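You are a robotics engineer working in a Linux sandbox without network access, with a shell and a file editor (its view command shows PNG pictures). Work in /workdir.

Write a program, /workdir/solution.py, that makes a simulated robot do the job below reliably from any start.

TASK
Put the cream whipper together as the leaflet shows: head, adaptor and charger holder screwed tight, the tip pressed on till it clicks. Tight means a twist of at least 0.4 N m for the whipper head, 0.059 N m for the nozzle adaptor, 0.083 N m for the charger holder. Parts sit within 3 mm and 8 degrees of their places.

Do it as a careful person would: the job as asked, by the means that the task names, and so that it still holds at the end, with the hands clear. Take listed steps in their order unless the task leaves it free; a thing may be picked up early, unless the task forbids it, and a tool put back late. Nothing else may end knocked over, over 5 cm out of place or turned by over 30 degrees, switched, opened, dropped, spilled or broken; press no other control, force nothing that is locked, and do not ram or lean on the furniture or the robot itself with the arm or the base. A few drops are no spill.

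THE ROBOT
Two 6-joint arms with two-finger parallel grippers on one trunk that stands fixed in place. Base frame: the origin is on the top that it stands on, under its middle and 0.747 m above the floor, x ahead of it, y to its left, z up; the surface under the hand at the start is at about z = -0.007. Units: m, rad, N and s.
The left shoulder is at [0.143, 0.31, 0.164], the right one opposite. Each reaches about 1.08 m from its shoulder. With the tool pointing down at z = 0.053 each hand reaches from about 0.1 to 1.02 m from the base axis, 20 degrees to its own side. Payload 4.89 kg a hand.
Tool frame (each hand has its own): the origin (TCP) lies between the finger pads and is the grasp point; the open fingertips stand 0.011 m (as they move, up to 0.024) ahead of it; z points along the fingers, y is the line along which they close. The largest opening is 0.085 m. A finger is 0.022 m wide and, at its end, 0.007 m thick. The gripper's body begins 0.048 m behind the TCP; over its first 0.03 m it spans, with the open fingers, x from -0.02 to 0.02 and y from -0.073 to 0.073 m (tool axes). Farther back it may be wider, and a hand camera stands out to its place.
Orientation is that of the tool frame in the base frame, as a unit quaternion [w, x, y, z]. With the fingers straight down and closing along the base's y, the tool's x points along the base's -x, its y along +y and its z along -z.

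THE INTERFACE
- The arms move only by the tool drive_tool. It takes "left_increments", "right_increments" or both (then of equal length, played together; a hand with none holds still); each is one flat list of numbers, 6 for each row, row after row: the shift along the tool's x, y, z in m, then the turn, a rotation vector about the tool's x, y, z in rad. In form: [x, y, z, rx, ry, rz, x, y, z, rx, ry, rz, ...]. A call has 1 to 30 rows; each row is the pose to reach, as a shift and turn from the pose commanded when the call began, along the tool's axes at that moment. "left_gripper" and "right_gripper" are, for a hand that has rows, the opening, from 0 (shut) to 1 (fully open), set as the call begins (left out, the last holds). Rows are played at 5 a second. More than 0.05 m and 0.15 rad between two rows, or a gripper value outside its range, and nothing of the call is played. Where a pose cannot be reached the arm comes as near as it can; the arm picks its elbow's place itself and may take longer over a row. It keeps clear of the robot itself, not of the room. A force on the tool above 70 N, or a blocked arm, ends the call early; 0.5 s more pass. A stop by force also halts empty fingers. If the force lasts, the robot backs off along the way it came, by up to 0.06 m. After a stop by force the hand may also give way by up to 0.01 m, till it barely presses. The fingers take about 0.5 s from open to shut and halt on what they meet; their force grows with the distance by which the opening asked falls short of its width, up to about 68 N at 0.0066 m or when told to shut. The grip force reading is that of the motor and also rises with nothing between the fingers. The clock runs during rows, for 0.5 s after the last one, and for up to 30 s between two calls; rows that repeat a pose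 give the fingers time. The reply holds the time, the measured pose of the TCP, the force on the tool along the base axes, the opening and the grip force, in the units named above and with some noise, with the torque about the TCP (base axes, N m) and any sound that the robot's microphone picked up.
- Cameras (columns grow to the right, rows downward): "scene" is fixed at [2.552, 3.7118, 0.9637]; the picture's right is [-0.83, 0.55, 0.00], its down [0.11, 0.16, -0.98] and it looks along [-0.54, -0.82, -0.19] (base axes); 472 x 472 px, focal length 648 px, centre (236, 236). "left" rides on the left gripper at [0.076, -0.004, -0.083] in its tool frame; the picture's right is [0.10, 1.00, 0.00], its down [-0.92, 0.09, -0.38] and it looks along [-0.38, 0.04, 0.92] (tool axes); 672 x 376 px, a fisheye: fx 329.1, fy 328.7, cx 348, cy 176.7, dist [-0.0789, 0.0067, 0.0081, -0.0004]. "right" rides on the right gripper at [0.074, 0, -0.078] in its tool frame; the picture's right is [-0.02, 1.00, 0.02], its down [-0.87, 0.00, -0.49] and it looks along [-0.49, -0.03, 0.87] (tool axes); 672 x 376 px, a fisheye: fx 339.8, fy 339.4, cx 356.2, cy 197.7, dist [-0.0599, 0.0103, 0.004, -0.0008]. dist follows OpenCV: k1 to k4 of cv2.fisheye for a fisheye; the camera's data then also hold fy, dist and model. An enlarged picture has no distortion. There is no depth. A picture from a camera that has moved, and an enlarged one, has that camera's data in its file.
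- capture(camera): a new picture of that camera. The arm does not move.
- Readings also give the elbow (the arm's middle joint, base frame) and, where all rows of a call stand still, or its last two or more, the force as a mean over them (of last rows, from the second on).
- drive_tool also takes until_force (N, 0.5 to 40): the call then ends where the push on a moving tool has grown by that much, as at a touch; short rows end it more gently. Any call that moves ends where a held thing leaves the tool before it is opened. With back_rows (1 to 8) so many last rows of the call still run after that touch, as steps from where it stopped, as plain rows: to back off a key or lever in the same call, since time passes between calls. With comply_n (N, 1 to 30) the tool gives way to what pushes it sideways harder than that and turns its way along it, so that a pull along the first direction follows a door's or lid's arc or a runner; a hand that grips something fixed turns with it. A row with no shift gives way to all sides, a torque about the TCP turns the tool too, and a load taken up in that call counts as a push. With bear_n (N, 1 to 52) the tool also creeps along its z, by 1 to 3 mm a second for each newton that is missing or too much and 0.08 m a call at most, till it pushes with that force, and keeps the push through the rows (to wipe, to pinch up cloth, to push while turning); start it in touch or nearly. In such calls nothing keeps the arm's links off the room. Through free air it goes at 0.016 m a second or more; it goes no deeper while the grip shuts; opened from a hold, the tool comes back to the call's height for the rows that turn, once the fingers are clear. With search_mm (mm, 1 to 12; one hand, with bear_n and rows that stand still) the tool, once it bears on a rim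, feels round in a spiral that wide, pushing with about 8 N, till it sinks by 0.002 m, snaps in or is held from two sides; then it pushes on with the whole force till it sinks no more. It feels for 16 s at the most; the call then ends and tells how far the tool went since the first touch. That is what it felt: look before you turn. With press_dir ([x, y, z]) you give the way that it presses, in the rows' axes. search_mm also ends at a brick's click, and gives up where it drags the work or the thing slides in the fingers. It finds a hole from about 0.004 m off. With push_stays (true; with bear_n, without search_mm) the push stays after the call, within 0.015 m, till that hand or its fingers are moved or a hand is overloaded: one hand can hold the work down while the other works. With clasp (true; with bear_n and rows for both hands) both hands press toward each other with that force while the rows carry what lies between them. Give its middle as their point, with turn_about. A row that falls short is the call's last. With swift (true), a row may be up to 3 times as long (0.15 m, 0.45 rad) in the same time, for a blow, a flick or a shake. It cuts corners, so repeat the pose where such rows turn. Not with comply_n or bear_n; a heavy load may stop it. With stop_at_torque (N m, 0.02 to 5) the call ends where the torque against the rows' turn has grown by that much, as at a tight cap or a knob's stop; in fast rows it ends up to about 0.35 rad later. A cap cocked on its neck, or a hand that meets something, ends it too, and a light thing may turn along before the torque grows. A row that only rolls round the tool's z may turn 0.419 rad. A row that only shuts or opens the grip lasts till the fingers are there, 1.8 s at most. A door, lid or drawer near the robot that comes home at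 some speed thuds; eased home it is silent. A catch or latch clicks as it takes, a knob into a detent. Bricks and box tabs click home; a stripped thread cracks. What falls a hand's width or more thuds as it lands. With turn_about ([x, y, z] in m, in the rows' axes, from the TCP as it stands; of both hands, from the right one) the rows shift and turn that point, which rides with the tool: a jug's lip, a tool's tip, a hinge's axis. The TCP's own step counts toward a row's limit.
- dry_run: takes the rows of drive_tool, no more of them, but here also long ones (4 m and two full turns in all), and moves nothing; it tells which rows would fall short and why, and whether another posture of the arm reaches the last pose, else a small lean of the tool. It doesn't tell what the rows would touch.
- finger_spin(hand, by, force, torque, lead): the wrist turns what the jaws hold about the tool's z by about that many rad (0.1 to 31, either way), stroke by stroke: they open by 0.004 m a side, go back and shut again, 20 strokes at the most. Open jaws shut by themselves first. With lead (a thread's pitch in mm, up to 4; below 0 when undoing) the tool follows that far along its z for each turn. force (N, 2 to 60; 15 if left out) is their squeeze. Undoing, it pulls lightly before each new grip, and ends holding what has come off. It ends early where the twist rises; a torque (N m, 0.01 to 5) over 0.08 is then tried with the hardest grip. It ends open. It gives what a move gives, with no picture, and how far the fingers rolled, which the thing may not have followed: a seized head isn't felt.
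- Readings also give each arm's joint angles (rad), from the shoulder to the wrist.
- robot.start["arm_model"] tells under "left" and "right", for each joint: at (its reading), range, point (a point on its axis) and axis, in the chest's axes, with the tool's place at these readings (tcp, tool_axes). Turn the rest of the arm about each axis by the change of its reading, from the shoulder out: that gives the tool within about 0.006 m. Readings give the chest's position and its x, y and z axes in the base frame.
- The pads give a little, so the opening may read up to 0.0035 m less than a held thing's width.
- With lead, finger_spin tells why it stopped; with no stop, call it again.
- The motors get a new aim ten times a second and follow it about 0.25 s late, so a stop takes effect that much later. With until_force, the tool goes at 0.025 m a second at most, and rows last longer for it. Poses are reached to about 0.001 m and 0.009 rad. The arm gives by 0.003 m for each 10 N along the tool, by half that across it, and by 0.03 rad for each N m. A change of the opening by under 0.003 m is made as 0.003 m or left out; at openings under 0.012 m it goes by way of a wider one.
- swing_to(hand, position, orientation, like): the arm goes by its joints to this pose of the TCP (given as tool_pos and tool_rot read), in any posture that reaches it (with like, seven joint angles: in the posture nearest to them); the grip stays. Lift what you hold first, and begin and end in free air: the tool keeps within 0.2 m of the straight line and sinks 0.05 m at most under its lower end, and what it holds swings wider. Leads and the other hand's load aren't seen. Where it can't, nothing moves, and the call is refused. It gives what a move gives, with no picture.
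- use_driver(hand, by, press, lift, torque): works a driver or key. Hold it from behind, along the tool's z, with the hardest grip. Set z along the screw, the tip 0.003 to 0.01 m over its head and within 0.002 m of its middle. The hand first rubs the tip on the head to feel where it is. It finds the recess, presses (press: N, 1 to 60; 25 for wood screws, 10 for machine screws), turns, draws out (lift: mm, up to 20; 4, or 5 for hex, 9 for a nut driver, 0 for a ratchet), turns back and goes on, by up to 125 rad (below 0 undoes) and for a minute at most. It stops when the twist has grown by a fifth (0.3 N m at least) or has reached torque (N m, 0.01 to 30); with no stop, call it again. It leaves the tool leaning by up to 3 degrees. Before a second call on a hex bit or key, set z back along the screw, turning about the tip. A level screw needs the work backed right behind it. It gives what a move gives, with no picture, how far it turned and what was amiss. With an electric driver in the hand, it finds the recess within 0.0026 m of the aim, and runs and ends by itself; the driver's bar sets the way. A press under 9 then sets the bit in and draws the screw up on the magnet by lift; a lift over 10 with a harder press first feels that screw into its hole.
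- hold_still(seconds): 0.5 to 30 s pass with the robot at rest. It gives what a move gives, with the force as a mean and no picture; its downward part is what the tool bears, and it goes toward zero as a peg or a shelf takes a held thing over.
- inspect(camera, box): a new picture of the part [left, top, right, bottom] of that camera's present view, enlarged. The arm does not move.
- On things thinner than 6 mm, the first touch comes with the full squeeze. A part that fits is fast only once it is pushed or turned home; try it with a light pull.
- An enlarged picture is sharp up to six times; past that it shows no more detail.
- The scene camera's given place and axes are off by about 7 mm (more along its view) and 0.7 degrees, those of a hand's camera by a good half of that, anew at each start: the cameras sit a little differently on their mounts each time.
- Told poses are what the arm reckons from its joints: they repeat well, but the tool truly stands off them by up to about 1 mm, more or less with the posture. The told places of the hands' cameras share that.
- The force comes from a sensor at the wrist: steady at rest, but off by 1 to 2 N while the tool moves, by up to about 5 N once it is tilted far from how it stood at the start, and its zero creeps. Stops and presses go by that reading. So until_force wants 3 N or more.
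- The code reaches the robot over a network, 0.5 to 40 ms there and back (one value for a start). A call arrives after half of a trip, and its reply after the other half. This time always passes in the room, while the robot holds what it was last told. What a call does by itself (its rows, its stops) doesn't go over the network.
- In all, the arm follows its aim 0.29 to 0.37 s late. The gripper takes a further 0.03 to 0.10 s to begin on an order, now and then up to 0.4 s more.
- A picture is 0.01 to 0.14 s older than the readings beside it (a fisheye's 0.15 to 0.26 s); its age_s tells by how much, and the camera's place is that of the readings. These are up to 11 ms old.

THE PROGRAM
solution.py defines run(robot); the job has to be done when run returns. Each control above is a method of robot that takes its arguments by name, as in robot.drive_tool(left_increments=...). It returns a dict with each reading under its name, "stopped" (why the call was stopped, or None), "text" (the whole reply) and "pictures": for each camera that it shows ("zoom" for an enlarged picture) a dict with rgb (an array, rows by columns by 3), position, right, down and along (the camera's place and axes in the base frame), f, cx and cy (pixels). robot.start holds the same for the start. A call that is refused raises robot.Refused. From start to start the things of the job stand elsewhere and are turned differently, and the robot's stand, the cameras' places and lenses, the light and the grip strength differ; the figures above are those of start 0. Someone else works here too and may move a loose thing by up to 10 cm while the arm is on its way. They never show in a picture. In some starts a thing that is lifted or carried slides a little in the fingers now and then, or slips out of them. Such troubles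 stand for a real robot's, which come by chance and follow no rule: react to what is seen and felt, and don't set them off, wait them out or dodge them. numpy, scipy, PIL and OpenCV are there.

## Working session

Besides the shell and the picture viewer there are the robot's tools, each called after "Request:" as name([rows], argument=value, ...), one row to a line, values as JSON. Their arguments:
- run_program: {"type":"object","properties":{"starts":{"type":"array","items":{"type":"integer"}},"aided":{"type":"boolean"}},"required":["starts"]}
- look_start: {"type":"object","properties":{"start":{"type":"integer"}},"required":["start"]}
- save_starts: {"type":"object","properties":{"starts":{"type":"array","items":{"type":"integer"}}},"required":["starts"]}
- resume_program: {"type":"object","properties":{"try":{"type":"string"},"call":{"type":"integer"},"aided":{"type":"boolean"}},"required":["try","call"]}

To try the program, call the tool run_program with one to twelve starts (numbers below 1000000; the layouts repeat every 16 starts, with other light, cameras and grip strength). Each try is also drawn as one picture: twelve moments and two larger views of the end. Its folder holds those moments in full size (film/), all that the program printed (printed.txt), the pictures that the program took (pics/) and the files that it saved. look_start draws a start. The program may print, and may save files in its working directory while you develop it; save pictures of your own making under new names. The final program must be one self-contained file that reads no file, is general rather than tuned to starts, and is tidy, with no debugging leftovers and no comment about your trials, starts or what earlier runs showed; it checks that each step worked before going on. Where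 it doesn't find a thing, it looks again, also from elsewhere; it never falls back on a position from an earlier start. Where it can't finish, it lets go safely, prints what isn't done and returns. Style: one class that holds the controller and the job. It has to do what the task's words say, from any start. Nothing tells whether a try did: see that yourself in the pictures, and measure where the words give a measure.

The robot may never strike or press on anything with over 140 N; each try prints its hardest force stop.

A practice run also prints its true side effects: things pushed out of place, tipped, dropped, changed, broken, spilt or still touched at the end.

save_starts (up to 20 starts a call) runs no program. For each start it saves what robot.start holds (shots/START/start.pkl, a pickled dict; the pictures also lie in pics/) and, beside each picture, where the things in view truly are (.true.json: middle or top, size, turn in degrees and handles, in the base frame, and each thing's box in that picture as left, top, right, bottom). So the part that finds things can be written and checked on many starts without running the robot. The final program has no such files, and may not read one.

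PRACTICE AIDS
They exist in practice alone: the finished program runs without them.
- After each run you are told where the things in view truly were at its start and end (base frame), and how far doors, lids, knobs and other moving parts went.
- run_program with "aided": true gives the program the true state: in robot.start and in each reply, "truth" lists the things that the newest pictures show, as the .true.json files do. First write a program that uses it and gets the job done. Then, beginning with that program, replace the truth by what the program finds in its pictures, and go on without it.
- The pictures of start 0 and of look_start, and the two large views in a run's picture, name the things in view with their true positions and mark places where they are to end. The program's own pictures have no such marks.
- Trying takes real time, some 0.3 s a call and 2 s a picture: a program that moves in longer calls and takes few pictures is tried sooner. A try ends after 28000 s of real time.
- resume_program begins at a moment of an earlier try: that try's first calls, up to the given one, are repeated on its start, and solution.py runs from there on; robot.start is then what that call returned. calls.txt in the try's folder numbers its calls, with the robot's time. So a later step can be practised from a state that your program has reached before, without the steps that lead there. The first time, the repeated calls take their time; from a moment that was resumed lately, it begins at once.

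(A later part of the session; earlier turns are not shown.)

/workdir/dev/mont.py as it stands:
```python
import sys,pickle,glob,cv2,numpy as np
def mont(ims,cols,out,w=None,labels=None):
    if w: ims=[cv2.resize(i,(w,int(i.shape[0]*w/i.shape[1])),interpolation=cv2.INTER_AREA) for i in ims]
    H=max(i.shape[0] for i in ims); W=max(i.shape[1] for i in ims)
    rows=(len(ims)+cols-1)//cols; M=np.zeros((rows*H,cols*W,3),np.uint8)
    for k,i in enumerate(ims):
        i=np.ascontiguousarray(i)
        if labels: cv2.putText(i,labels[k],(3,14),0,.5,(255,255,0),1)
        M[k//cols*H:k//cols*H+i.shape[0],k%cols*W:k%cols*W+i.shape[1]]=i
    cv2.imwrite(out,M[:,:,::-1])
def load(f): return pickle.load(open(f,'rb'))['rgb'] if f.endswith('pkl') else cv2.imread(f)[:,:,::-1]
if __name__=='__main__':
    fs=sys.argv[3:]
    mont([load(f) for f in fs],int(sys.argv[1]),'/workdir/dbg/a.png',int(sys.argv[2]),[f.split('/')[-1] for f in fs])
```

```bash
cd /workdir; cat dev/full.py; cat dev/off.py; cat dev/mk.sh; cat dev/fr.sh; cat dev/radd3.py
```

```text
import pickle, time, traceback, re
np.set_printoptions(precision=4, suppress=True, linewidth=200)
def mm(v): return '(' + ' '.join('%.1f' % (x * 1e3) for x in np.ravel(v)) + ')'
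class Dev(WhipperAssembler):
    n = 0; calls = 0; SAVE = True; LIMIT = 6000
    def __init__(s, robot):
        s.truth = {}; s.fresh = set(); s.t0 = time.time(); s.tag = ''; s.heed(robot.start); super().__init__(robot)
    def heed(s, r):
        if r.get('truth'):
            s.fresh = {t['name'].split()[-1] for t in r['truth']}
            for t in r['truth']: s.truth[t['name'].split()[-1]] = t
    def log(s, *a):
        with open('log.txt', 'a') as f: print('#%d' % s.calls, *a, file=f)
    def call(s, control, **k):
        r = super().call(control, **k); s.heed(r); s.calls += 1
        if time.time() - s.t0 > s.LIMIT: print('TIME OUT'); raise SystemExit
        extra = [re.sub(r'; the commanded pose.*', '', l) for l in r['text'].split('\n') if not l.startswith(('left_', 'right_', 'time_s', 'chest', 'head pan', 'left joints', 'right joints', 'stops so far')) and 'of its own' not in l and l]
        opts = {a: (round(b, 3) if isinstance(b, float) else b) for a, b in k.items() if 'increments' not in a and a not in ('press_dir', 'turn_about', 'hand') and not ('gripper' in a and b > 0)}
        h = k.get('hand') or ('left' if 'left_increments' in k else 'right' if 'right_increments' in k else None)
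        g = s.reading
        if h and (extra or opts): s.log('   .', h[0].upper(), opts, extra, mm(g[h + '_tool_pos']), 'F', g[h + '_force'], 'M', g[h + '_ft_torque'], 'w', g[h + '_grip_width'])
        if control in ('capture', 'inspect') and s.SAVE:
            h = k['camera']; p = r['pictures']['zoom' if control == 'inspect' else h]
            who = [f.name for f in traceback.extract_stack() if f.name in ('calibrate', 'search', 'examine', 'sight', 'measure', 'measure_grip')]
            p = dict(p, rgb=cv2.imencode('.jpg', p['rgb'][..., :3], [cv2.IMWRITE_JPEG_QUALITY, 97])[1], hand=h, state={k: v for k, v in g.items() if k not in ('pictures', 'text', 'truth')}, truth=dict(s.truth), me=s.state(small=True), calls=s.calls)
            pickle.dump(p, open(f'p{s.calls:04d}_{who[-1] if who else "x"}_{s.tag}.pkl', 'wb'))
        return r
    KEYS = ('parts', 'last_seen', 'fitted', 'scale', 'table', 'walls', 'mount', 'table_tone', 'held', 'worker', 'helper', 'hold', 'site', 'truth', 'calls', 'leaflet', 'clutter', 'edge_distance')
    def state(s, small=False):
        d = {k: getattr(s, k) for k in s.KEYS[:-3 if small else None]}
        if not small: d['edge_distance'] = d['edge_distance'].astype(np.float16); d['reading0'] = {k: v for k, v in s.reading.items() if k not in ('pictures', 'text', 'truth')}
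        return d
    def report(s, e):
        tb = traceback.extract_tb(e.__traceback__)
        s.log('!! SETBACK', repr(e), '<'.join(f.name for f in tb[::-1] if 'super()' not in (f.line or '')))
        pickle.dump(s.state(), open(f'state{s.calls}.pkl', 'wb'))
        if not isinstance(e, RuntimeError): traceback.print_exc(); s.bug = True
    bug = False
    def recover(s):
        if s.bug: raise SystemExit
        super().recover()
    def off(s, n, F=None):
        if n not in s.fresh or (F is None and n not in s.parts): return ''
        t = s.truth[n]; F = s.parts[n] if F is None else F; c = np.array(t['centre'], float); a = np.radians(t['yaw'])
        if n == 'head' and t['tilt'] < 10:
            c = np.r_[c[:2], t['foot_top_z'][0]] - heading(a + np.pi / 2) * (t['size'][1] - t['size'][0]) / 2
            return 'ERR %s yaw %.0f tilt %d' % (mm(F[:3, 3] - c), (np.degrees(np.arctan2(F[1, 0], F[0, 0]) - a) + 180) % 360 - 180, t['tilt'])
        return 'ERR %s tilt %.0f/%d' % (mm(s.middle(n, F) - c), np.degrees(np.arccos(np.clip(F[2, 2], -1, 1))), t['tilt'])
    def fit_part(s, views, name, *a, **k):
        r = super().fit_part(views, name, *a, **k); s.qs.append(round(float(r.quality), 2)); return r
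    qs = []
    def examine(s, n, p, *a):
        s.tag = n; s.qs = []; r = super().examine(n, p, *a); s.log('examine', n, mm(p), 'x%d' % (r * 10), s.qs, s.off(n), 'scale %.3f' % s.scale if n == 'gasket' else ''); return r
    def sight(s, h, n):
        s.tag = n; s.qs = []; b = s.parts[n]
        try: super().sight(h, n)
        finally: s.log('sight', h, n, s.qs, mm((s.parts[n] - b)[:3, 3]) if n in s.parts else '', s.off(n))
    def measure(s, n):
        s.tag = n; s.qs = []; b = s.parts[n]
        try: super().measure(n)
        finally: s.log('measure', n, s.qs, mm((s.parts[n] - b)[:3, 3]) if n in s.parts else '', s.off(n))
    def measure_grip(s, h):
        g = s.held[h]; s.tag = g.name; s.qs = []; b = g.frame
        try: return super().measure_grip(h)
        finally: s.log('grip', g.name, s.qs, mm((g.frame - b)[:3, 3]), '%.1fdeg' % np.degrees(np.linalg.norm(step_between(b, g.frame)[3:])), s.off(g.name, s.tool(h) @ g.frame))
    def feel_table(s, v):
        super().feel_table(v); t = s.truth.get('bottle'); s.log('table', mm(s.table), t and (t['foot_top_z'], 'scale %.3f' % (t['size'][2] / .122)))
    def choose_site(s):
        t = time.time(); r = super().choose_site(); s.log('SITE', r, s.helper, r and (mm(s.site), mm(s.parts['bottle'][:3, 3]), s.hold.round(2)), '%.0fs' % (time.time() - t)); return r
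    def take(s, h, n, pick):
        s.log('TAKE', h, n, 'lean %.0f' % (np.degrees(np.arccos(-pick[2, 2].clip(-1, 1))) * np.sign(pick[2, 0] + 1e-6)), 'to axis %.0f' % np.degrees(np.arccos(np.clip(-pick[:3, 2] @ s.parts[n][:3, 2], -1, 1)))); super().take(h, n, pick)
    def relocate(s, n, spots=None):
        s.log('RELOCATE', n); super().relocate(n, spots)
    def choose_drag(s, n):
        r = super().choose_drag(n)
        if r: s.log('DRAG', r[0], n, 'at', mm(s.middle(n, s.parts[n])), 'axis', s.parts[n][:3, 2].round(2), 'by', mm(r[2]), 'z', r[1][:3, 2].round(2), 'y', r[1][:3, 1].round(2))
        return r
    def foot_above(s, h, stage):
        r = super().foot_above(h, stage)
        if stage < 2: s.log('foot', s.held[h].name, mm((s.tool(h) @ s.held[h].frame)[:3, 3] - s.seat(s.held[h].name, 1)))
        return r
    def twist(s, h): r = super().twist(h); s.tw.append(r); return r
    tw = []
    def tighten(s, n):
        s.tw = []; r = super().tighten(n); s.log('TWIST', n, '%.2f' % r, s.tw); return r
    def work_free(s, n):
        s.tw = []; log = s.log; s.log = lambda *a: None
        try: super().work_free(n)
        finally: s.log = log; s.log('WORKED', len(s.tw), 'grip', s.reading[s.helper + '_finger_force'], s.tw[:14], s.tw[-14:])
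    def fasten(s, n):
        try: super().fasten(n)
        finally:
            if 'truth' in s.robot.start and 'bottle' in s.parts: s.tag = n; s.zoom(s.helper, s.parts['bottle'][:3, 3] + UP * .165 * s.scale, .06)
            if n in s.parts: s.log('HOME', n, mm(s.parts[n][2, 3] - s.seat(n, 2)[2]), s.off(n))
    def persist(s, step, *a):
        r = super().persist(step, *a); s.log('=====', step.__name__, *a, r, 'sim %.0fs real %.0fs' % (s.reading['time_s'], time.time() - s.t0))
        pickle.dump(s.state(), open(f'state{s.calls}.pkl', 'wb')); return r
def run(robot):
    try: Dev(robot).assemble()
    except SystemExit: pass
def _cg(s):
    s.tag = 'check'; L = s.likeness; got = []
    s.likeness = lambda n, t: got.append(L(n, t)) or got[-1]
    try: WhipperAssembler.check_gasket(s)
    finally: del s.likeness; s.log('RING', [(len(g), round(float(g.mean()), 2)) for g in got])
Dev.check_gasket = _cg
"""offline harness"""
import glob,pickle,time,sys
exec(''.join(open(f).read() for f in sorted(glob.glob('/workdir/src/[0-9]*.py'))))
from mont import mont
np.set_printoptions(precision=4,suppress=True,linewidth=170)
def loadp(pat): return [pickle.load(open(f,'rb')) for f in sorted(glob.glob(pat))]
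def machine(start):
    return WhipperAssembler(SimpleNamespace(start=pickle.load(open(f'/workdir/shots/{start}/start.pkl','rb'))))
def view(m,p):
    m.reading.update(p['state']); return m.make_view(p['hand'],p)
def draw(m,v,pts,im=None,col=(255,0,255)):
    im=np.ascontiguousarray(v.lens['rgb'][...,:3]).copy() if im is None else im
    for u in m.project(v,pts):
        if np.all(abs(u)<3000): cv2.circle(im,tuple(int(x) for x in np.round(u*8)),10,col,-1,cv2.LINE_AA,3)
    return im
def drawpart(m,v,name,F,im=None,col=(255,0,255),s=None):
    return draw(m,v,m.outline(m.solids(name),v,F@np.diag([MM*(s or m.scale)]*3+[1]))[0],im,col)
def loadj(pat):
    P=loadp(pat if pat.startswith('/') else '/workdir/runs/'+pat)
    for p in P:
        if p['rgb'].ndim<3: p['rgb']=cv2.imdecode(p['rgb'],1)
    return P
def revive(run,p):
    """the machine as it was when picture p was taken"""
    import re
    m=machine(0); fs=sorted(glob.glob(f'/workdir/runs/{run}/state*.pkl'),key=lambda f:int(re.findall(r'state(\d+)',f)[0]))
    if fs: d=pickle.load(open(fs[0],'rb')); d['edge_distance']=d['edge_distance'].astype(float); m.__dict__.update(d)
    m.__dict__.update(p['me']); m.reading.update(p['state'])
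    for h in HANDS:
        for f in sorted(glob.glob(f'/workdir/runs/{run}/p*calibrate*.pkl')):
            c=pickle.load(open(f,'rb'))
            if c['hand']==h and 'dist' in c:
                r=dict(m.reading); m.reading.update(c['state']); m.told_mount[h]=np.linalg.inv(m.tool(h))@pose(c['position'],c['along'],c['right']); m.lens[h]={k:c[k] for k in ('f','fy','cx','cy','dist')}; m.reading=r; break
    return m
def restore(run,call):
    """the machine at a saved state"""
    p=loadp(f'/workdir/runs/{run}/p0006*')[0] if glob.glob(f'/workdir/runs/{run}/p0006*') else loadp(sorted(glob.glob(f'/workdir/runs/{run}/p0*'))[0])[0]
    m=revive(run,p); d=pickle.load(open(f'/workdir/runs/{run}/state{call}.pkl','rb')); d['edge_distance']=d['edge_distance'].astype(float)
    m.reading.update(d.pop('reading0')); m.__dict__.update(d); return m
import os
def tones(run,old):
    """old runs: a stand-in for the enlarged pictures' table tone"""
    if not old or isinstance(next(iter(old)),tuple): return old
    f=f'/tmp/T{run}.pkl'
    if not os.path.exists(f):
        mix=np.array([[1,0,1/3],[-1,-1,1/3],[0,1,1/3]],np.float32); T={h:[] for h in HANDS}
        for g in sorted(glob.glob(f'/workdir/runs/{run}/p*examine*')+glob.glob(f'/workdir/runs/{run}/p*sight*')):
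            p=loadj(g)[0]; T[p['hand']].append(np.median((np.log(p['rgb'][::8,::8].astype(np.float32)+12)@mix).reshape(-1,3),0))
        pickle.dump({h:np.median(t,0) for h,t in T.items() if t},open(f,'wb'))
    Z=pickle.load(open(f,'rb')); new={(h,True):t for h,t in old.items()}
    new.update({(h,False):np.float32(np.r_[Z.get(h,t)[:2],t[2]]) for h,t in old.items()}); return new
_revive,_restore=revive,restore
def revive(run,p): m=_revive(run,p); m.table_tone=tones(run,m.table_tone); return m
def restore(run,c): m=_restore(run,c); m.table_tone=tones(run,m.table_tone); return m
#!/bin/bash
cd /workdir/dev; cat "$@" > ../solution.py
#!/bin/bash
# fr.sh RUN CALL files : build with the program's state of that run at (or just before) that call; files define exp(s)
cd /workdir/dev; python3 - "$1" "$2" <<'P' > /tmp/state.py
import sys,glob,re,pickle,base64,zlib
from types import SimpleNamespace
run,call=sys.argv[1],int(sys.argv[2])
S=sorted((int(re.findall(r'state(\d+)',f)[0]),f) for f in glob.glob(f'/workdir/runs/{run}/state*.pkl')); S=[x for x in S if x[0]<=call]
d=pickle.load(open(S[-1][1],'rb'))
P=sorted((int(re.findall(r'/p(\d+)_',f)[0]),f) for f in glob.glob(f'/workdir/runs/{run}/p0*.pkl')); P=[x for x in P if S[-1][0]<x[0]<=call]
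if P: d.update(pickle.load(open(P[-1][1],'rb'))['me'])
d['calls']=call
print("STATE=%r"%base64.b64encode(zlib.compress(pickle.dumps(d))).decode())
print('''
def run(robot):
    import base64, zlib
    Dev.SAVE = False; s = Dev(robot); n = s.calls; Dev.SAVE = True; t = s.truth
    s.__dict__.update(pickle.loads(zlib.decompress(base64.b64decode(STATE)))); s.calls += n; s.truth.update(t); s.edge_distance = s.edge_distance.astype(float)
    try: exp(s)
    except SystemExit: pass
''')
P
shift; shift; ./f.sh /tmp/state.py "$@"
def exp(s):
    s.LIMIT = 1200
    del s.fitted['gasket']; s.forget('gasket')
    print(s.persist(s.add, 'gasket'))
```

```bash
cd /workdir; cat src/40_handle.py
```

```text
    # ------------------------------------------------------------------ choosing grips and places

    def room(self, hand, frames, balls, opening, closed=None):
        return self.clearance(hand, self.solve(hand, frames), balls, opening, closed, table_slack=0.01)

    def lowest_fingertip(self, tools, width):
        corners = grid([-0.011, 0.011], [-width / 2 - 0.016, width / 2 + 0.016], [self.fingertip(width)])
        return (tools[..., 2, :3] @ corners.T).min(-1) + tools[..., 2, 3]

    def grips(self, name):
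        """Tool frames that take a part as it lies, the kind of each grip, and how good it is."""
        frame, axis = self.parts[name], self.parts[name][:3, 2]
        lowest, first, last = np.array(GRIPS[name]) * MM * self.scale
        radius = self.radius(name)
        tip = self.fingertip(2 * radius)
        kinds = grid(np.radians(np.arange(0, 360, 15)), np.linspace(lowest, last, 5))
        kind, roll = grid(np.arange(len(kinds)), np.radians(np.arange(0, 360, 15))).T
        kind, roll = kind.astype(int), roll[:, None]
        lean, height = kinds[kind, :1], kinds[kind, 1:]
        level = frame[:3, 0] if abs(axis[2]) > 0.7 else unit(np.cross(axis, UP))
        across = np.cos(roll) * level + np.sin(roll) * np.cross(axis, level)
        inward = np.cross(axis, across)
        along = np.sin(lean) * inward - np.cos(lean) * axis
        front = frame[:3, 3] + height * axis + 9 * MM * np.sin(lean) * inward
        keep = (along[:, 2] < -0.33) & (np.abs(across[:, 2]) < (0.72 if name == "head" else 0.3))
        if name == "head":
            keep &= np.abs(across @ frame[:3, 1]) < 0.75
        tools, kind = pose(front - tip * along, along, np.cross(across, along))[keep], kind[keep]
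        bottom = self.lowest_fingertip(tools, 2 * radius)
        tools = shifted(tools, UP * np.maximum(self.lowest_point(name, frame) + 1.5 * MM - bottom, 0)[:, None])

        def in_tools(points):
            return np.einsum("nji,nkj->nki", tools[:, :3, :3], points - tools[:, None, :3, 3])

        line = in_tools(placed(frame, np.linspace(first, last, 30)[:, None] * UP))
        depth = tip - line[..., 2] - 6 * MM * np.abs(tools[:, 2, 1:2])
        on_pad = (np.abs(line[..., 0]) < 0.011) & (depth > MM) & (depth < 0.037)
        contact = on_pad.mean(1) * (last - first)
        balls = self.part_balls(name, frame)
        local = in_tools(balls[:, :3])
        on_palm = np.any((np.abs(local[..., 0]) < 0.02 + balls[:, 3]) & (local[..., 2] - balls[:, 3] < -0.046), 1)
        merit = (np.minimum(contact / min(last - first, 0.018), 1) - 0.5 * (1 + tools[:, 2, 2])
                 - np.abs(tools[:, 2, 1]) + 0.3 * np.minimum(tools[:, :3, 0] @ axis, 0))
        if name == "head":
            merit -= 0.3 * np.abs(tools[:, :3, 1] @ frame[:3, 1])
        keep = (contact > min(5 * MM, 0.4 * (last - first))) & ~on_palm
        return tools[keep], kind[keep], merit[keep]

    def end_grips(self, name):
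        """As grips, but with the fingers on the two ends of a lying part: for where there is no room beside it."""
        frame, axis = self.parts[name], self.parts[name][:3, 2]
        kinds = grid(np.radians(np.arange(-45, 46, 15)), np.arange(-8, 9, 4) * MM)
        kind, sign = grid(np.arange(len(kinds)), (1, -1)).T
        lean, offset = kinds[kind.astype(int)].T
        side = unit(np.cross(axis, UP))
        along = np.outer(np.sin(lean), side) - np.outer(np.cos(lean), np.cross(side, axis))
        centre = self.middle(name, frame) + offset[:, None] * np.cross(axis, along)
        bottom = self.lowest_point(name, frame) + 1.5 * MM + 0.011 * np.abs(np.sin(lean)) + 0.03 * abs(axis[2])
        depth = (centre[:, 2] - bottom) / np.cos(lean)
        origin = centre + (depth - self.fingertip(self.length(name)))[:, None] * along
        tools, keep = pose(origin, along, np.cross(np.outer(sign, axis), along)), depth > 2 * MM
        return tools[keep], kind[keep], (-2 - np.abs(lean) - 60 * np.abs(offset))[keep]

    def lengthwise(self, name, tool):
        return abs(tool[:3, 1] @ self.parts[name][:3, 2]) > 0.7

    def span(self, name, tool):
        """How wide a part is between the fingers."""
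        return self.length(name) if self.lengthwise(name, tool) else 2 * self.radius(name)

    def lowest_point(self, name, frame):
        heights = []
        for solid, local in self.solids(name):
            axis, foot = frame[:3, :3] @ local[:3, 2], placed(frame, local[:3, 3] * MM * self.scale)
            heights.append(foot[2] + np.min(self.profile(solid) @ [-np.hypot(*axis[:2]), axis[2]]))
        return min(heights)

    def free_grips(self, hand, name, balls, by_ends=False):
        """Of each kind of grip the best one for which there is room, best first: (score, kind, tool frame)."""
        tools, kinds, merit = self.end_grips(name) if by_ends else self.grips(name)
        width = self.length(name) if by_ends else 2 * self.radius(name)
        room = np.minimum(self.room(hand, tools, balls, width + JAW_PLAY, width),
                          self.room(hand, shifted(tools, UP * self.hover(name)), balls, width + 2 * JAW_PLAY))
        roll = np.abs(np.nan_to_num(self.solve(hand, tools)[:, 5]))
        score = merit + np.minimum(room, 0.01) * 100 - 0.05 * roll + self.random.normal(size=len(tools)) * self.variety
        best = {}
        for i in np.argsort(-score):
            if room[i] > 0.001:
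                best.setdefault(kinds[i], (score[i], kinds[i], tools[i]))
        return list(best.values())

    @staticmethod
    def hover(name):
        """How far above its grip the hand waits to look at a part."""
        return 0.07 if name in ("bottle", "head") else 0.05

    def seat(self, name, stage):
        """Where a part's foot is when it can first touch (stage 0), rests by itself (1) or is home (2)."""
        base, offset, *heights = SEATS[name]
        frame = self.parts[base] if base in self.fitted else pose(self.seat(base, 2))
        return placed(frame, np.array([offset, 0, heights[stage]]) * MM * self.scale)

    def on_seat(self, name):
        frame = self.parts[name]
        miss = frame[:3, 3] - self.seat(name, 1)
        upright, aside, above = (0.87, 6, 11) if name == "gasket" else (0.985, 3, 8)
        return frame[2, 2] > upright and np.hypot(*miss[:2]) < aside * MM and -15 * MM < miss[2] < above * MM

    def choose_place(self, hand, name, grip, q, other_arm, least_room):
        """The best frame in which a hand, coming from q, holds a part on its seat: (score, frame)."""
        balls = np.vstack([self.surroundings([name]), other_arm])
        at_seat = np.vstack([self.surroundings([name, "bottle", "gasket"]), other_arm])
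        places = pose(self.seat(name, 1), UP, heading(np.radians(np.arange(0, 360, 10)))) @ np.linalg.inv(grip)
        lowest = shifted(places, UP * 4 * MM * (name == "piston"))
        lift, width = self.seat(name, 0) - self.seat(name, 1) + UP * 0.02, 2 * self.radius(name)
        room = np.minimum(self.room(hand, lowest, at_seat, width + JAW_PLAY, width),
                          self.room(hand, shifted(places, lift), balls, width + JAW_PLAY))
        apart = self.room(hand, places, other_arm, width + JAW_PLAY)
        there = self.solve(hand, places)
        effort = np.abs(there - q).max(1) + np.abs(there[:, 4] - np.pi / 2)
        if name == "head":
            effort += 4 * np.maximum(3 - self.roll_left(hand, there), 0)
        score = 100 * np.minimum(room - 0.01, 0) + 50 * np.minimum(apart - 0.035, 0) - 0.08 * effort
        score = np.where(room > least_room, score, -np.inf)
        return score.max(), places[np.argmax(score)]

    def choose_pick(self, hand, name, other_arm):
        """The best grip with which a hand can take a part straight to its seat, or None."""
        best, chosen = -np.inf, None
        for score, kind, pick in self.free_grips(hand, name, np.vstack([self.surroundings([name]), other_arm])):
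            if score > best + 0.1 and (kind == 0 or name not in ("gasket", "head")):
                grip = np.linalg.inv(pick) @ self.parts[name]
                score += self.choose_place(hand, name, grip, self.solve(hand, pick), other_arm, 1.5 * MM)[0]
                if score > best:
                    best, chosen = score, pick
        return chosen

    def free_spots(self, balls, stagger=(0, 0)):
        """Points on the table, and how much room there is round each."""
        spots = grid(np.arange(0.1, 0.7, SPACING), np.arange(-0.56, 0.57, SPACING), [self.table])
        spots[:, :2] += np.multiply(stagger, SPACING)
        balls = np.vstack([MAST, balls])
        low = balls[balls[:, 2] < self.table + 0.3]
        room = [(np.linalg.norm(spots[:, None, :2] - low[:, :2], axis=2) - low[:, 3]).min(1),
                self.on_map(self.edge_distance, spots) - 0.04]
        return spots, np.min(room + [distance - spots @ normal for normal, distance in self.walls], 0)

    def handy_spots(self, name):
        """Roomy points on the table, near both arms, from which the working hand can take a part any way round."""
        balls = np.vstack([self.surroundings([name]), self.helping_arm()])
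        spots, room = self.free_spots(balls)
        stretch = np.max([np.abs(from_shoulder(hand, spots) - 0.58) for hand in HANDS], 0)
        merit = np.minimum(room, 0.1) - 0.2 * np.maximum(stretch, 0.08)
        merit += self.random.normal(size=len(spots)) * (0.005 + 0.03 * self.variety)
        if self.hold is not None:
            for index in np.nonzero(room > 0.035)[0]:
                if self.room_to_turn(self.worker, spots[index] + UP * 0.06, 0.1, balls, 0.05) > 0.003:
                    merit[index] += 0.15
        return spots[np.argsort(-merit)[:8]]

    def can_raise(self, name, frames):
        """Whether the working hand can lean in over the top end of a part that lies in each of the frames."""
        along = -0.8 * unit(frames[:, :3, 2] * [1, 1, 0]) - 0.6 * UP
        tools = pose(frames[:, :3, 3] + frames[:, :3, 2] * self.length(name) + UP * 0.015, along, (0.01, 0, 1))
        balls = np.vstack([self.surroundings([name]), self.helping_arm()])
        return self.room(self.worker, tools, balls, 2 * self.radius(name) + JAW_PLAY) > 0.005

    def footprint(self, name, frame):
        """The point under a part's middle at the height at which it rests."""
        return np.r_[self.middle(name, frame)[:2], self.lowest_point(name, frame)]

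    def ways_down(self, name, pick):
        """The ways to turn a gripped part before it is put down: (cost, motion). A tilted head leans on its lever."""
        if self.lengthwise(name, pick):
            return [(4, np.eye(4))]
        tilts = np.append(np.radians(TILTS[name]), np.arccos(np.clip(self.parts[name][2, 2], -1, 1)))
        upright = np.linalg.inv(self.gripped(name, pick))
        found = [(rank + 3 * (tilt // 1.5), motion(turn=(0, angle, 0)) @ upright)
                 for rank, tilt in enumerate(tilts) for angle in {tilt, -tilt}]
        return [(cost, turn) for cost, turn in found
                if (turn @ pick)[2, 2] < 0.01 and (name != "head" or (turn @ self.parts[name])[2, 1] < 0.1)]

    def choose_stand(self, hand, name, pick, turn, spots, balls):
        """The best frame in which to put a part down at one of the spots, once it is turned: (score, frame)."""
        spot, bearing = grid(np.arange(len(spots)), np.radians(np.arange(0, 360, 20))).T
        turn = shifted(turn, -self.footprint(name, turn @ self.parts[name]))
        width, lying = self.span(name, pick), abs((turn @ self.parts[name])[2, 2]) < 0.3 and name != "gasket"
        fall = lying * np.clip(-self.lowest_fingertip(turn @ pick, width), 0, 0.009)
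        moves = pose(spots[spot.astype(int)] + UP * fall, UP, heading(bearing)) @ turn
        frames, places = moves @ self.parts[name], moves @ pick
        there = self.solve(hand, places)
        room = np.minimum(self.clearance(hand, there, balls, width + JAW_PLAY, width, table_slack=0.002),
                          self.room(hand, shifted(places, UP * self.hover(name)), balls, width + JAW_PLAY))
        start = self.joints(hand) if self.held[hand] else self.solve(hand, pick)
        effort = np.abs(there - start).max(1) + np.abs(there[:, 4] - np.pi / 2)
        score = np.where(room > 0.001, 100 * (np.minimum(room - 0.01, 0) - fall) - 0.08 * effort, -np.inf)
        if (lying or -0.99 < frames[0, 2, 2] < 0) and self.hold is not None:
            score -= 1.5 * ~self.can_raise(name, frames)
        return score.max(), frames[np.argmax(score)]

    def close_round(self, name):
        """A part's surroundings, set back where it lies within their margin; after setbacks, by more or by less."""
        balls, own = self.surroundings([name]), self.part_balls(name, self.parts[name])
        gaps = (cdist(balls[:, :3], own[:, :3]) - own[:, 3]).min(1) - balls[:, 3]
        if gaps.min() < 5 * MM:
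            near = gaps < 0.05
            away = unit((balls[near].mean(0) - own.mean(0)) * [1, 1, 0, 0])
            balls[near] += away * (max(-gaps.min(), 0) + self.random.normal(0.004, 0.012) * self.variety)
        return balls

    def choose_move(self, name, spots, hands):
        """The best way to put a part down at one of the spots, as near upright as can be: (hand, pick, its frame)."""
        frame = self.parts[name]
        best, chosen = -np.inf, None
        for hand in hands:
            balls = np.vstack([self.close_round(name), self.standing_by(OTHER[hand], frame[:3, 3])])
            grips = self.free_grips(hand, name, balls)
            if abs(frame[2, 2]) < 0.3 and name not in ("bottle", "head"):
                grips += self.free_grips(hand, name, balls, by_ends=True)
            favour = self.random.normal() * 3 * self.variety
            options = [(score + favour - cost, pick, turn) for score, _, pick in grips
                       for cost, turn in self.ways_down(name, pick)]
            for score, pick, turn in sorted(options, key=lambda option: -option[0]):
                if score < best + 0.1:
                    break
                ease, stand = self.choose_stand(hand, name, pick, turn, spots, balls)
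                if score + ease > best:
                    best, chosen = score + ease, (hand, pick, stand)
        return chosen

    def crest(self, name, bias):
        """Of the highest points of a part, the one nearest to their middle plus a bias."""
        ring, skin = heading(np.arange(36) * np.pi / 18), []
        for solid, local in self.solids(name):
            section = np.linspace(PROFILES[solid][:-1], PROFILES[solid][1:], 9).reshape(-1, 1, 2)
            skin.append(placed(local, section[..., :1] * ring + section[..., 1:] * UP).reshape(-1, 3))
        skin = placed(self.parts[name], np.vstack(skin) * MM * self.scale)
        top = skin[skin[:, 2] > skin[:, 2].max() - 0.4 * MM]
        return top[np.argmin(np.linalg.norm(top - top.mean(0) - bias, axis=1))]

    def way_out(self, name):
        """The shift that best frees a part, in two pieces: one by which it slides and one by which it rolls."""
        own, feet = self.part_balls(name, self.parts[name]), [SHOULDER * MIRROR[hand] * [1, 1, 0] for hand in HANDS]
        others = np.vstack([self.close_round(name), MAST] + [beads(foot, foot + UP * 0.1, 0.12) for foot in feet])
        ways, side = heading(np.arange(24) * np.pi / 12) * 0.04, np.cross(self.parts[name][:3, 2], UP)
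        slides, rolls = ways - np.outer(ways @ side, side), np.outer(np.clip(ways @ side, -0.014, 0.014), side)
        gaps = np.array([[(cdist(own[:, :3] + shift * part, others[:, :3]) - own[:, 3:] - others[:, 3]).min()
                          for part in (0.2, 0.5, 1, 2)] for shift in slides + rolls])
        merit = gaps.sum(1) + 10 * np.minimum(gaps, 0).sum(1) + self.random.normal(size=24) * 0.02 * self.variety
        merit += 4 * np.minimum(self.on_map(self.edge_distance, own[0, :3] + 3 * ways), 0.05)
        return slides[np.argmax(merit)], rolls[np.argmax(merit)]

    def choose_drag(self, name):
        """The best way to draw a part into the open with the fingertips on its top: (hand, tool frame, shift).

        Only level fingertips can roll it; from under their edge it would shoot back.
        """
        slide, roll = self.way_out(name)
        lean, bearing, turn = grid([0, 0.35, 0.7, 1.0], np.arange(12) * np.pi / 6, np.arange(12) * np.pi / 6)[132:].T
        tools = pose(self.crest(name, 0.04 * slide), heading(bearing) * np.tan(lean)[:, None] - UP, heading(turn))
        slope, shifts = tools[:, 2, :2], slide + np.outer(lean == 0, roll)
        corners = np.column_stack([-np.sign(slope) * (np.abs(slope) > 0.1) * [0.011, 0.007],
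                                   np.full(len(tools), self.fingertip(0.0))])
        tools = shifted(tools, -np.einsum("nij,nj->ni", tools[:, :3, :3], corners))
        merit = 100 * np.minimum(np.linalg.norm(shifts, axis=1), 0.014) - np.abs(slope) @ [1, 2]
        best, chosen = -np.inf, None
        for hand in self.free_hands():
            balls = np.vstack([self.close_round(name), self.standing_by(OTHER[hand], self.parts[name][:3, 3])])
            room = np.min([self.room(hand, shifted(tools, offset), balls, 0.0)
                           for offset in (0, shifts / 2, shifts, UP * 0.03, shifts + UP * 0.03)], 0)
            score = np.where(room > 0, merit + 100 * np.minimum(room, 0.005), -np.inf)
            score += self.random.normal(size=len(tools)) * 0.5 * self.variety
            if score.max() > best:
                best, chosen = score.max(), (hand, tools[np.argmax(score)], shifts[np.argmax(score)])
        return chosen

    def gripped(self, name, tool):
        """A part's frame, turned about its axis so that y is the line along which the fingers close."""
        frame = self.parts[name]
        return pose(frame[:3, 3], frame[:3, 2], np.cross(tool[:3, 1], frame[:3, 2]))

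    def holds(self, hand, sites, loose, stagger):
        """Postures in which an arm can steady the bottle at one of the sites: (merit, the site's index, joints)."""
        balls = np.vstack([self.surroundings(self.fitted), self.standing_by(OTHER[hand])])
        index, bearing, flip = grid(np.arange(len(sites)), np.radians(12 * (np.arange(30) + stagger)), (1, -1)).T
        index, along = index.astype(int), heading(bearing)
        frames = pose(sites[index] + UP * HOLD_HEIGHT - along * HOLD_SHORT, along, UP)
        q, before = self.solve(hand, frames, flip), self.solve(hand, shifted(frames, -along * STAND_OFF), flip)
        room = np.minimum(self.clearance(hand, q, balls, OPEN, 2 * self.radius("bottle")),
                          self.clearance(hand, before, balls, OPEN))
        index, along, q, room = (values[room > 0.006] for values in (index, along, q, room))
        limbs = [(sites[index], sites[index] - 0.3 * along)] + [link[:2] for link in self.skeleton(hand, q)[1]]
        apart = np.min([plan_distance(loose, a, b) for a, b in limbs], 0)
        merit = (50 * np.minimum(room, 0.014) + 6 * np.minimum(apart - 0.17, 0).sum(1)
                 - np.abs(from_shoulder(OTHER[hand], sites[index]) - 0.55)
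                 - 30 * np.maximum(0.32 - from_shoulder(OTHER[hand], sites[index]), 0)
                 - 3 * np.maximum(from_shoulder(hand, sites[index]) - 0.7, 0)
                 + 0.3 * np.abs(np.sin(q[:, 4])) + self.random.normal(size=len(q)) * self.variety)
        return zip(merit, index, q)

    def room_to_turn(self, hand, point, rise, balls, opening):
        """The room that a hand has while it points down and turns round, at a point and a little way above it."""
        outward = unit((point - SHOULDER * MIRROR[hand]) * [1, 1, 0])
        points = np.array([point - 0.02 * outward, point + 0.03 * outward + rise * UP])
        q = self.solve(hand, pose(points[:, None], -UP, heading(np.radians(np.arange(0, 360, 15)))))
        q = q[~np.isnan(q[:, 0])]
        return self.clearance(hand, q, balls, opening).min() if len(q) >= 42 else -1.0

    def before_hold(self, hand, hold):
        """The posture from which a hand goes straight on to its hold on the bottle."""
        return self.straight_line(hand, hold, -self.skeleton(hand, hold)[0][0, :3, 2] * STAND_OFF)[-1]

    def choose_site(self):
        """Chooses the helping hand, where the bottle is to stand, and how it is steadied there."""
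        best = self.weigh_sites(np.zeros(3), -np.inf)
        for good_enough in np.linspace(-3, -6, 24):
            if best < good_enough:
                best = self.weigh_sites(self.random.random(3), best)
        return best > -np.inf

    def weigh_sites(self, stagger, best):
        """Tries to better a merit on a grid of sites and bearings that is staggered by parts of its steps."""
        bottle = self.parts["bottle"]
        names = [name for name in self.parts if name not in self.fitted]
        loose = np.reshape([self.middle(name, self.parts[name]) for name in names], (-1, 3))
        spots, room = self.free_spots(self.surroundings(self.fitted), stagger[:2])
        here = np.r_[bottle[:2, 3], self.table]
        sites = np.vstack([here, spots[(room > 0.06) & (len(self.fitted) == 1)]])
        moved = (np.arange(len(sites)) > 0) | (bottle[2, 2] < 0.99)
        cramped = np.maximum(0.15 - cdist(sites, np.vstack([self.leaflet, MAST])[:, :3]).min(1), 0)
        cost = 0.8 * moved + np.linalg.norm(sites - here, axis=1) + 8 * cramped
        options, out_of_reach = [], {}
        for hand in HANDS:
            out_of_reach[hand] = sum(not self.free_grips(OTHER[hand], name, self.surroundings([name]))
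                                     for name in names)
            options += [(merit - cost[index] - out_of_reach[hand], hand, index, q)
                        for merit, index, q in self.holds(hand, sites, loose, stagger[2])]
        weighed = []
        for merit, hand, index, q in sorted(options, key=lambda option: -option[0]):
            if merit <= best or len(weighed) >= 12:
                break
            if any(hand == earlier and np.abs(q - other).max() < 0.3 for earlier, other in weighed):
                continue
            arm = self.arm_balls(hand, q, 2 * self.radius("bottle"))
            top = sites[index] + UP * 0.138 * self.scale
            if (self.room_to_turn(OTHER[hand], top, 0.15, self.surroundings(self.fitted), OPEN) < 0.01
                    or self.room_to_turn(OTHER[hand], top + UP * 0.015, 0.135, arm, 0.075) < 0.002):
                continue
            weighed.append((hand, q))
            if moved[index] and not self.choose_move("bottle", sites[[index]], HANDS):
                continue
            self.note("bottle", pose(sites[index]) if moved[index] else bottle)
            merit += out_of_reach[hand] - sum(self.choose_pick(OTHER[hand], name, arm) is None for name in names)
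            balls = np.vstack([self.surroundings(), self.standing_by(OTHER[hand])])
            self.note("bottle", bottle)
            if merit > best and self.plan(hand, self.parking(hand), self.before_hold(hand, q), balls) is not None:
                best, self.helper, self.worker, self.site, self.hold = merit, hand, OTHER[hand], sites[index], q
        return best
```

```bash
cd /workdir; cat src/20_vision.py; ls runs | tail -20
```

```text
    # ------------------------------------------------------------------ pictures

    def make_view(self, hand, picture):
        """A picture with its true camera pose and its colours relative to the table's."""
        tool = pose(picture["position"], picture["along"], picture["right"]) @ np.linalg.inv(self.told_mount[hand])
        rgb = picture["rgb"][..., :3].astype(np.float32)
        wide = "dist" in picture
        smooth = cv2.GaussianBlur(rgb, (0, 0), 0.7 if wide else 1.1)
        mix = np.array([[1, 0, 1 / 3], [-1, -1, 1 / 3], [0, 1, 1 / 3]], np.float32)
        view = SimpleNamespace(hand=hand, wide=wide, lens=picture, tool=tool, camera=tool @ self.mount[hand],
                               opening=self.width(hand), colour=smooth @ mix * np.float32([1.2, 1.2, 1]),
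                               tone=np.log(smooth + 12) @ mix, size=np.array(rgb.shape[1::-1]))
        if (hand, wide) in self.table_tone:
            self.balance(view)
        if wide:
            view.clear = ~self.robot_cover(view)
        return view

    def balance(self, view):
        """Takes the table's tone out of a view; wide and enlarged pictures each have their own cast."""
        view.tone -= self.table_tone[view.hand, view.wide]
        tone = view.tone[::6, ::6].reshape(-1, 3)
        bare = tone[np.all(np.abs(tone) < [0.06, 0.06, 0.6], 1)]
        if len(bare) > 0.15 * len(tone):
            view.tone -= np.median(bare, 0)

    def look(self, hand):
        return self.make_view(hand, self.call("capture", camera=hand)["pictures"][hand])

    def zoom(self, hand, point, radius):
        """An enlarged picture of a ball round the point."""
        camera = self.tool(hand) @ self.mount[hand]
        middle = self.project(SimpleNamespace(camera=camera, lens=self.lens[hand]), point)
        half = max(self.lens[hand]["f"] * radius / np.linalg.norm(point - camera[:3, 3]), 45)
        middle = np.clip(middle, 20, PICTURE - 20)
        box = np.clip([middle - half, middle + half], 0, PICTURE).astype(int).ravel().tolist()
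        return self.make_view(hand, self.call("inspect", camera=hand, box=box)["pictures"]["zoom"])

    @staticmethod
    def project(view, points):
        lens, local = view.lens, seen_from(view.camera, points)
        if "dist" in lens:
            across = np.hypot(local[..., 0], local[..., 1]) + 1e-12
            angle = np.minimum(np.arctan2(across, local[..., 2]), 1.6)
            gain = angle * np.polyval([*lens["dist"][::-1], 1], angle ** 2) / across
        else:
            gain = 1 / np.maximum(local[..., 2], 1e-3)
        focal = [lens["f"], lens.get("fy", lens["f"])]
        return local[..., :2] * gain[..., None] * focal + [lens["cx"] - 0.5, lens["cy"] - 0.5]

    @staticmethod
    def sample(image, pixels, outside=None):
        """The image's values at an array of pixel positions."""
        flat = pixels.reshape(-1, 2).astype(np.float32)
        sheet = np.resize(flat, (len(flat) // 1024 + 1, 1024, 2))
        border = cv2.BORDER_REPLICATE if outside is None else cv2.BORDER_CONSTANT
        values = cv2.remap(image, sheet, None, cv2.INTER_LINEAR, borderMode=border, borderValue=(outside or 0,) * 4)
        return values.reshape((-1,) + image.shape[2:])[:len(flat)].reshape(pixels.shape[:-1] + image.shape[2:])

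    @staticmethod
    def likeness(name, tone):
        """From 0 to 1, how well a tone suits a part."""
        red, blue, light = np.moveaxis(tone, -1, 0)
        margins = {
            "gasket": lambda: [(blue - 0.2) / 0.15, (blue + 0.8 * red - 0.03) / 0.1, (-red - 0.06) / 0.1],
            "piston": lambda: [(red - 0.33) / 0.2, (red + blue - 0.12) / 0.2],
            "adaptor": lambda: [(-blue - 0.25) / 0.25, (-blue - red - 0.05) / 0.2],
            "charger": lambda: [(blue - red - 0.17) / 0.16, (-red - 0.08) / 0.1, (0.08 - 0.8 * red - blue) / 0.1],
            "holder": lambda: [(-light - 0.35) / 0.3, (red + 0.02) / 0.08, (0.3 - np.hypot(red - 0.1, blue)) / 0.1],
            "tip": lambda: [(red - 0.055) / 0.06, (light + 0.1) / 0.25, (0.25 - np.hypot(red - 0.1, blue)) / 0.1],
            "lever": lambda: [(-light - 0.5) / 0.3, (0.3 - np.hypot(red - 0.1, blue)) / 0.1],
        }
        return np.clip(0.5 + np.min(margins[name](), 0), 0, 1) if name in margins else None

    def behind_fingers(self, view, points):
        eye, ends = self.mount[view.hand][:3, 3], seen_from(view.tool, points)
        boxes = self.hand_boxes(view.hand, view.opening)[:9] + np.array([[-1], [1]]) * 0.4 * MM
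        reach = (boxes[:, :, None] - eye) / (ends - eye + 1e-12)
        enter, leave = reach.min(1).max(2), reach.max(1).min(2)
        return np.any((enter < leave) & (enter < 1), 0)

    # ------------------------------------------------------------------ outlines and their fit

    @staticmethod
    def section(profile):
        """A profile's inside as a picture with five pixels to the mm."""
        image = np.zeros((700, 200), np.uint8)
        cv2.fillPoly(image, [np.round((np.array(profile) + [0, 2]) * 5).astype(np.int32)], 1)
        return cv2.erode(image, np.ones((3, 3))).astype(bool)

    @staticmethod
    def contour(profile, eye, spacing):
        """Rows of point, tangent, outward direction and rim flag for the edges of a round thing."""
        corner = np.array(profile, float)
        side = np.roll(corner, -1, 0) - corner
        normal = unit(side)[:, ::-1] * [1, -1]
        distance, bearing = np.hypot(eye[0], eye[1]) + 1e-9, np.arctan2(eye[1], eye[0])
        rows = []
        for i, (radius, height) in enumerate(corner):
            before, after = normal[i - 1], normal[i]
            if radius > 0:
                angle = np.linspace(0, 2 * np.pi, max(int(2 * np.pi * radius / spacing), 12), endpoint=False)
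                faces = [n[0] * (distance * np.cos(angle) - radius) + n[1] * (eye[2] - height) for n in (before, after)]
                convex = before[0] * after[1] > before[1] * after[0]
                rim = (faces[0] * faces[1] < 0) & convex
                crease = (np.minimum(*faces) > 0) & (before @ after < 0.8) & convex
                way, mean = heading(angle + bearing), before + after
                rows.append(np.column_stack([way * radius + UP * height, np.cross(UP, way),
                                             way * mean[0] + UP * mean[1], rim])[rim | crease])
            cosine = (after[0] * radius + after[1] * (height - eye[2])) / (after[0] * distance + 1e-12)
            if after[0] > 0 and abs(cosine) < 1:
                count = max(int(np.linalg.norm(side[i]) / spacing), 1)
                line = corner[i] + (np.arange(count)[:, None] + 0.5) / count * side[i]
                for sign in (-1, 1):
                    plane = np.array([heading(bearing + sign * np.arccos(cosine)), UP])
                    rest = np.r_[unit(side[i]) @ plane, after @ plane, 1]
                    rows.append(np.column_stack([line @ plane, np.tile(rest, (count, 1))]))
        return np.vstack(rows)

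    def solids(self, name):
        """The round things that make up a part and what is fitted on it, each with its frame in mm."""
        found = [(name, np.eye(4))]
        if name == "head":
            found += [(port, motion((x, 0, 0))) for port, x in PORTS.items()]
            found += [("lever", pose(a, b - a)) for a, b in zip(LEVER, LEVER[1:])]
        for part, (base, *_) in SEATS.items():
            if base == name and part in self.fitted:
                found.append((part, motion(seen_from(self.fitted[name], self.fitted[part][:3, 3]) / MM / self.scale)))
        return found

    def outline(self, solids, view, frame):
        """The edges of solids that a view can see: points, tangents, outward directions, and whose rim each is."""
        inverse = np.linalg.inv(frame)
        eye = placed(inverse, view.camera[:3, 3])
        rows, owners = [], []
        for name, local in solids:
            spacing = 0.6 + max(radius for radius, _ in PROFILES[name]) / 16
            edge = self.contour(PROFILES[name], seen_from(local, eye), spacing)
            if name == "lever":
                edge = edge[edge[:, 5] > 0.9]
            if name == "bottle" and eye[2] - 122 > 0.6 * np.hypot(*eye[:2]):
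                edge = edge[(edge[:, 2] > 120) | (np.arange(len(edge)) % 3 == 0)]
            turn = local[:3, :3].T
            rows.append(np.hstack([placed(local, edge[:, :3]), edge[:, 3:6] @ turn, edge[:, 6:9] @ turn]))
            owners.append(np.where(edge[:, 9] > 0, name, ""))
        rows, owners = np.vstack(rows), np.concatenate(owners)
        rays = rows[:, None, :3] + np.geomspace(0.8, 90, 44)[:, None] * unit(eye - rows[:, None, :3])
        points = placed(frame, rows[:, :3])
        hidden = self.behind_fingers(view, points)
        for name, local in solids:
            x, y, z = np.moveaxis(seen_from(local, rays), -1, 0)
            cell = np.clip(z * 5 + 10.5, 0, 699).astype(int), np.minimum(np.hypot(x, y) * 5 + 0.5, 199).astype(int)
            hidden |= self.sections[name][cell].any(1)
        turn = frame[:3, :3].T
        return points[~hidden], rows[~hidden, 3:6] @ turn, rows[~hidden, 6:9] @ turn, owners[~hidden]

    def edge_candidates(self, view, pixels, normals, owners, reach):
        """Along each normal, the offsets and strengths of the three best edges."""
        offsets = np.arange(-reach - 4, reach + 5)
        line = pixels[:, None] + offsets[:, None] * normals[:, None]
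        along = normals[:, None, ::-1] * [1, -1]
        strips = [self.sample(view.colour, line + along * k) for k in (-2, 0, 2)]
        slope = np.linalg.norm(np.gradient(np.mean(strips, 0), axis=1), axis=2)
        askew = np.linalg.norm(strips[2] - strips[0], axis=2) / 4
        strength = np.maximum(slope - 1.2 * askew - 0.4, 0)
        strength = (strength / (strength + 2.5))[:, 4:-4]
        for name in set(owners):
            mine = owners == name
            like = self.likeness(name, self.sample(view.tone, line[mine]))
            if like is not None:
                strength[mine] *= 0.3 + 0.7 * like[:, :-8] * (1 - like[:, 8:])
        low, middle, high = slope[:, 3:-5], slope[:, 4:-4], slope[:, 5:-3]
        strength[(middle < low) | (middle <= high)] = 0
        exact = offsets[4:-4] + np.clip((high - low) / np.maximum(4 * middle - 2 * low - 2 * high, 1e-6), -0.5, 0.5)
        best = np.argsort(-strength, axis=1)[:, :3]
        return np.take_along_axis(exact, best, 1), np.take_along_axis(strength, best, 1)

    @staticmethod
    def consensus(slopes, offsets, strengths, state, tolerance, draws):
        """The change of a pose's parameters that brings most outline points onto edges, and how well each lies."""
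        count, size = slopes.shape
        changes = np.zeros((1, size))

        def agreement(trials):
            miss = offsets - (trials @ slopes.T)[..., None]
            return strengths / (1 + (miss / tolerance) ** 2 / 2) ** 2

        def score(trials):
            return agreement(trials).max(2).mean(1) - 0.004 * np.sum((state + trials) ** 2, 1)

        def least_squares(weights, rows, targets):
            weighted = (rows * weights[..., None]).transpose(0, 2, 1)
            right = weighted @ targets[..., None] - tolerance ** 2 * state[:, None]
            return np.linalg.solve(weighted @ rows + tolerance ** 2 * np.eye(size), right)[..., 0]

        if draws:
            chance = strengths.ravel().astype(float) ** 3 + 1e-9
            drawn = np.random.default_rng(0).choice(3 * count, (draws, max(size - 1, 2)), p=chance / chance.sum())
            trials = least_squares(np.ones(drawn.shape), slopes[drawn // 3], offsets.ravel()[drawn])
            changes = np.vstack([changes, trials[np.argsort(-score(trials))[:24]]])
        for _ in range(8):
            match = agreement(changes)
            changes = least_squares(match.max(2), slopes[None], offsets[np.arange(count), match.argmax(2)])
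        best = changes[np.argmax(score(changes))]
        return best, agreement(best[None]).max(2)[0]

    def fit(self, views, outline, frame, pivot, spread):
        """Moves a frame until the outline lies on the views' edges.

        The spread tells how unsure the frame is: three shifts and three turns along the pivot's
        axes, then its scale. Gives the frame, how much of the outline was found (0 to 1), and how
        much of that lies all round rather than on one side.
        """
        basis = np.diag(spread)[np.asarray(spread) > 0]
        state = np.zeros(len(basis))

        def moved(values):
            change = values @ basis
            return pivot @ motion(change[:3], change[3:6]) @ np.diag([1 + change[6]] * 3 + [1]) @ np.linalg.inv(pivot)

        for sigmas, draws in ((2.5, 700), (1.0, 400), (0.3, 200), (0, 0)):
            here = moved(state)
            nudges = [moved(state + 0.01 * axis) @ np.linalg.inv(here) for axis in np.eye(len(basis))]
            lines = []
            for view in views:
                points, tangents, outwards, owners = outline(view, here @ frame)
                pixels = self.project(view, points)
                normals = unit(self.project(view, points + 0.01 * tangents) - pixels + 1e-12)[:, ::-1] * [1, -1]
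                outwards = self.project(view, points + 0.01 * outwards) - pixels
                normals *= np.sign(np.sum(outwards * normals, 1))[:, None]
                slopes = np.column_stack([np.sum((self.project(view, placed(nudge, points)) - pixels) * normals, 1)
                                          for nudge in nudges]) * 100
                inside = np.all((pixels > 3) & (pixels < view.size - 4), 1)
                if inside.sum() >= 8:
                    lines.append((view, pixels[inside], normals[inside], owners[inside], slopes[inside]))
            if not lines:
                return frame, 0.0, 0.0
            slopes = np.vstack([line[4] for line in lines])
            reach = int(np.clip(sigmas * np.percentile(np.linalg.norm(slopes, axis=1), 70), 4, 110))
            offsets, strengths = map(np.vstack, zip(*(self.edge_candidates(*line[:4], reach) for line in lines)))
            change, found = self.consensus(slopes, offsets, strengths, state, max(1.5, reach / 14), draws)
            state += change
        one_sided = np.linalg.norm(found @ np.vstack([line[2] @ line[0].camera[:3, :2].T for line in lines]))
        return moved(state) @ frame, found.mean(), found.mean() - 0.8 * one_sided / len(found)

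    def fit_part(self, views, name, frame, pivot, spread, squash=1.0):
        outline = functools.partial(self.outline, self.solids(name))
        sized = frame @ np.diag([*(np.array([1, squash, 1]) * MM * self.scale), 1])
        sized, quality, all_round = self.fit(views, outline, sized, pivot, spread)
        return SimpleNamespace(frame=pose(sized[:3, 3], sized[:3, 2], sized[:3, 0]), quality=quality,
                               all_round=all_round, scale=np.linalg.norm(sized[:3, 2]) / MM)

    def pad_outline(self, view, frame):
        """The edges of the finger pads, in the form that outline gives; the frame is the tool's, in mm."""
        inner, tip = view.opening / 2 / MM + 0.15, self.fingertip(view.opening) / MM
        outer, seam, base = inner + 6.6, inner + 1.58, tip - 37.5
        edges = [((11, outer, base + 2), (11, outer, tip - 5), (0, 1, 0), ""),
                 ((11, seam, base + 2), (11, seam, tip - 5), (0, 1, 0), ""),
                 ((11, seam, base), (11, outer, base), (0, 0, -1), ""),
                 ((-6, inner, tip), (6, inner, tip), (0, -1, 1), "lever"),
                 ((-11, inner, base + 2), (-11, inner, tip - 5), (-1, -1, 0), "lever"),
                 ((-11, inner + 0.3, base), (-11, inner + 2, base), (-1, 0, -1), "")]
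        rows, owners = [], []
        for (start, end, outward, owner), sign in itertools.product(edges, (-1, 1)):
            start, end, outward = np.array([start, end, outward]) * [1, sign, 1]
            for point in np.linspace(start, end, 14):
                rows.append([placed(frame, point), frame[:3, :3] @ unit(end - start), frame[:3, :3] @ outward])
                owners.append(owner)
        return (*np.array(rows).transpose(1, 0, 2), np.array(owners))

    def fit_mount(self, views):
        """Where a camera truly sits on its hand, from pictures of the finger pads."""
        tool, fits = views[0].tool, []
        for shift in grid([-6, 6], [0], [-15, -5, 5, 15]):
            sized = tool @ np.diag([MM, MM, MM, 1]) @ motion(shift)
            for spread in ([4 * MM] * 3 + [0.008] * 3 + [0], [1 * MM] * 3 + [0.006] * 3 + [0]):
                sized, quality, _ = self.fit(views, self.pad_outline, sized, tool, spread)
            fits.append((quality, sized))
        quality, sized = max(fits, key=lambda fit: fit[0])
        if quality < 0.45 - self.variety:
            raise RuntimeError("the finger pads can't be made out")
        return np.linalg.inv(pose(sized[:3, 3], sized[:3, 2], sized[:3, 0])) @ views[0].camera
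102_start227
102_start228
102_start233
102_start234
103_start225
104_start225
105_start225
106_start235
106_start236
106_start237
106_start238
106_start239
106_start240
106_start241
106_start242
106_start243
106_start244
106_start245
106_start246
cmp
```

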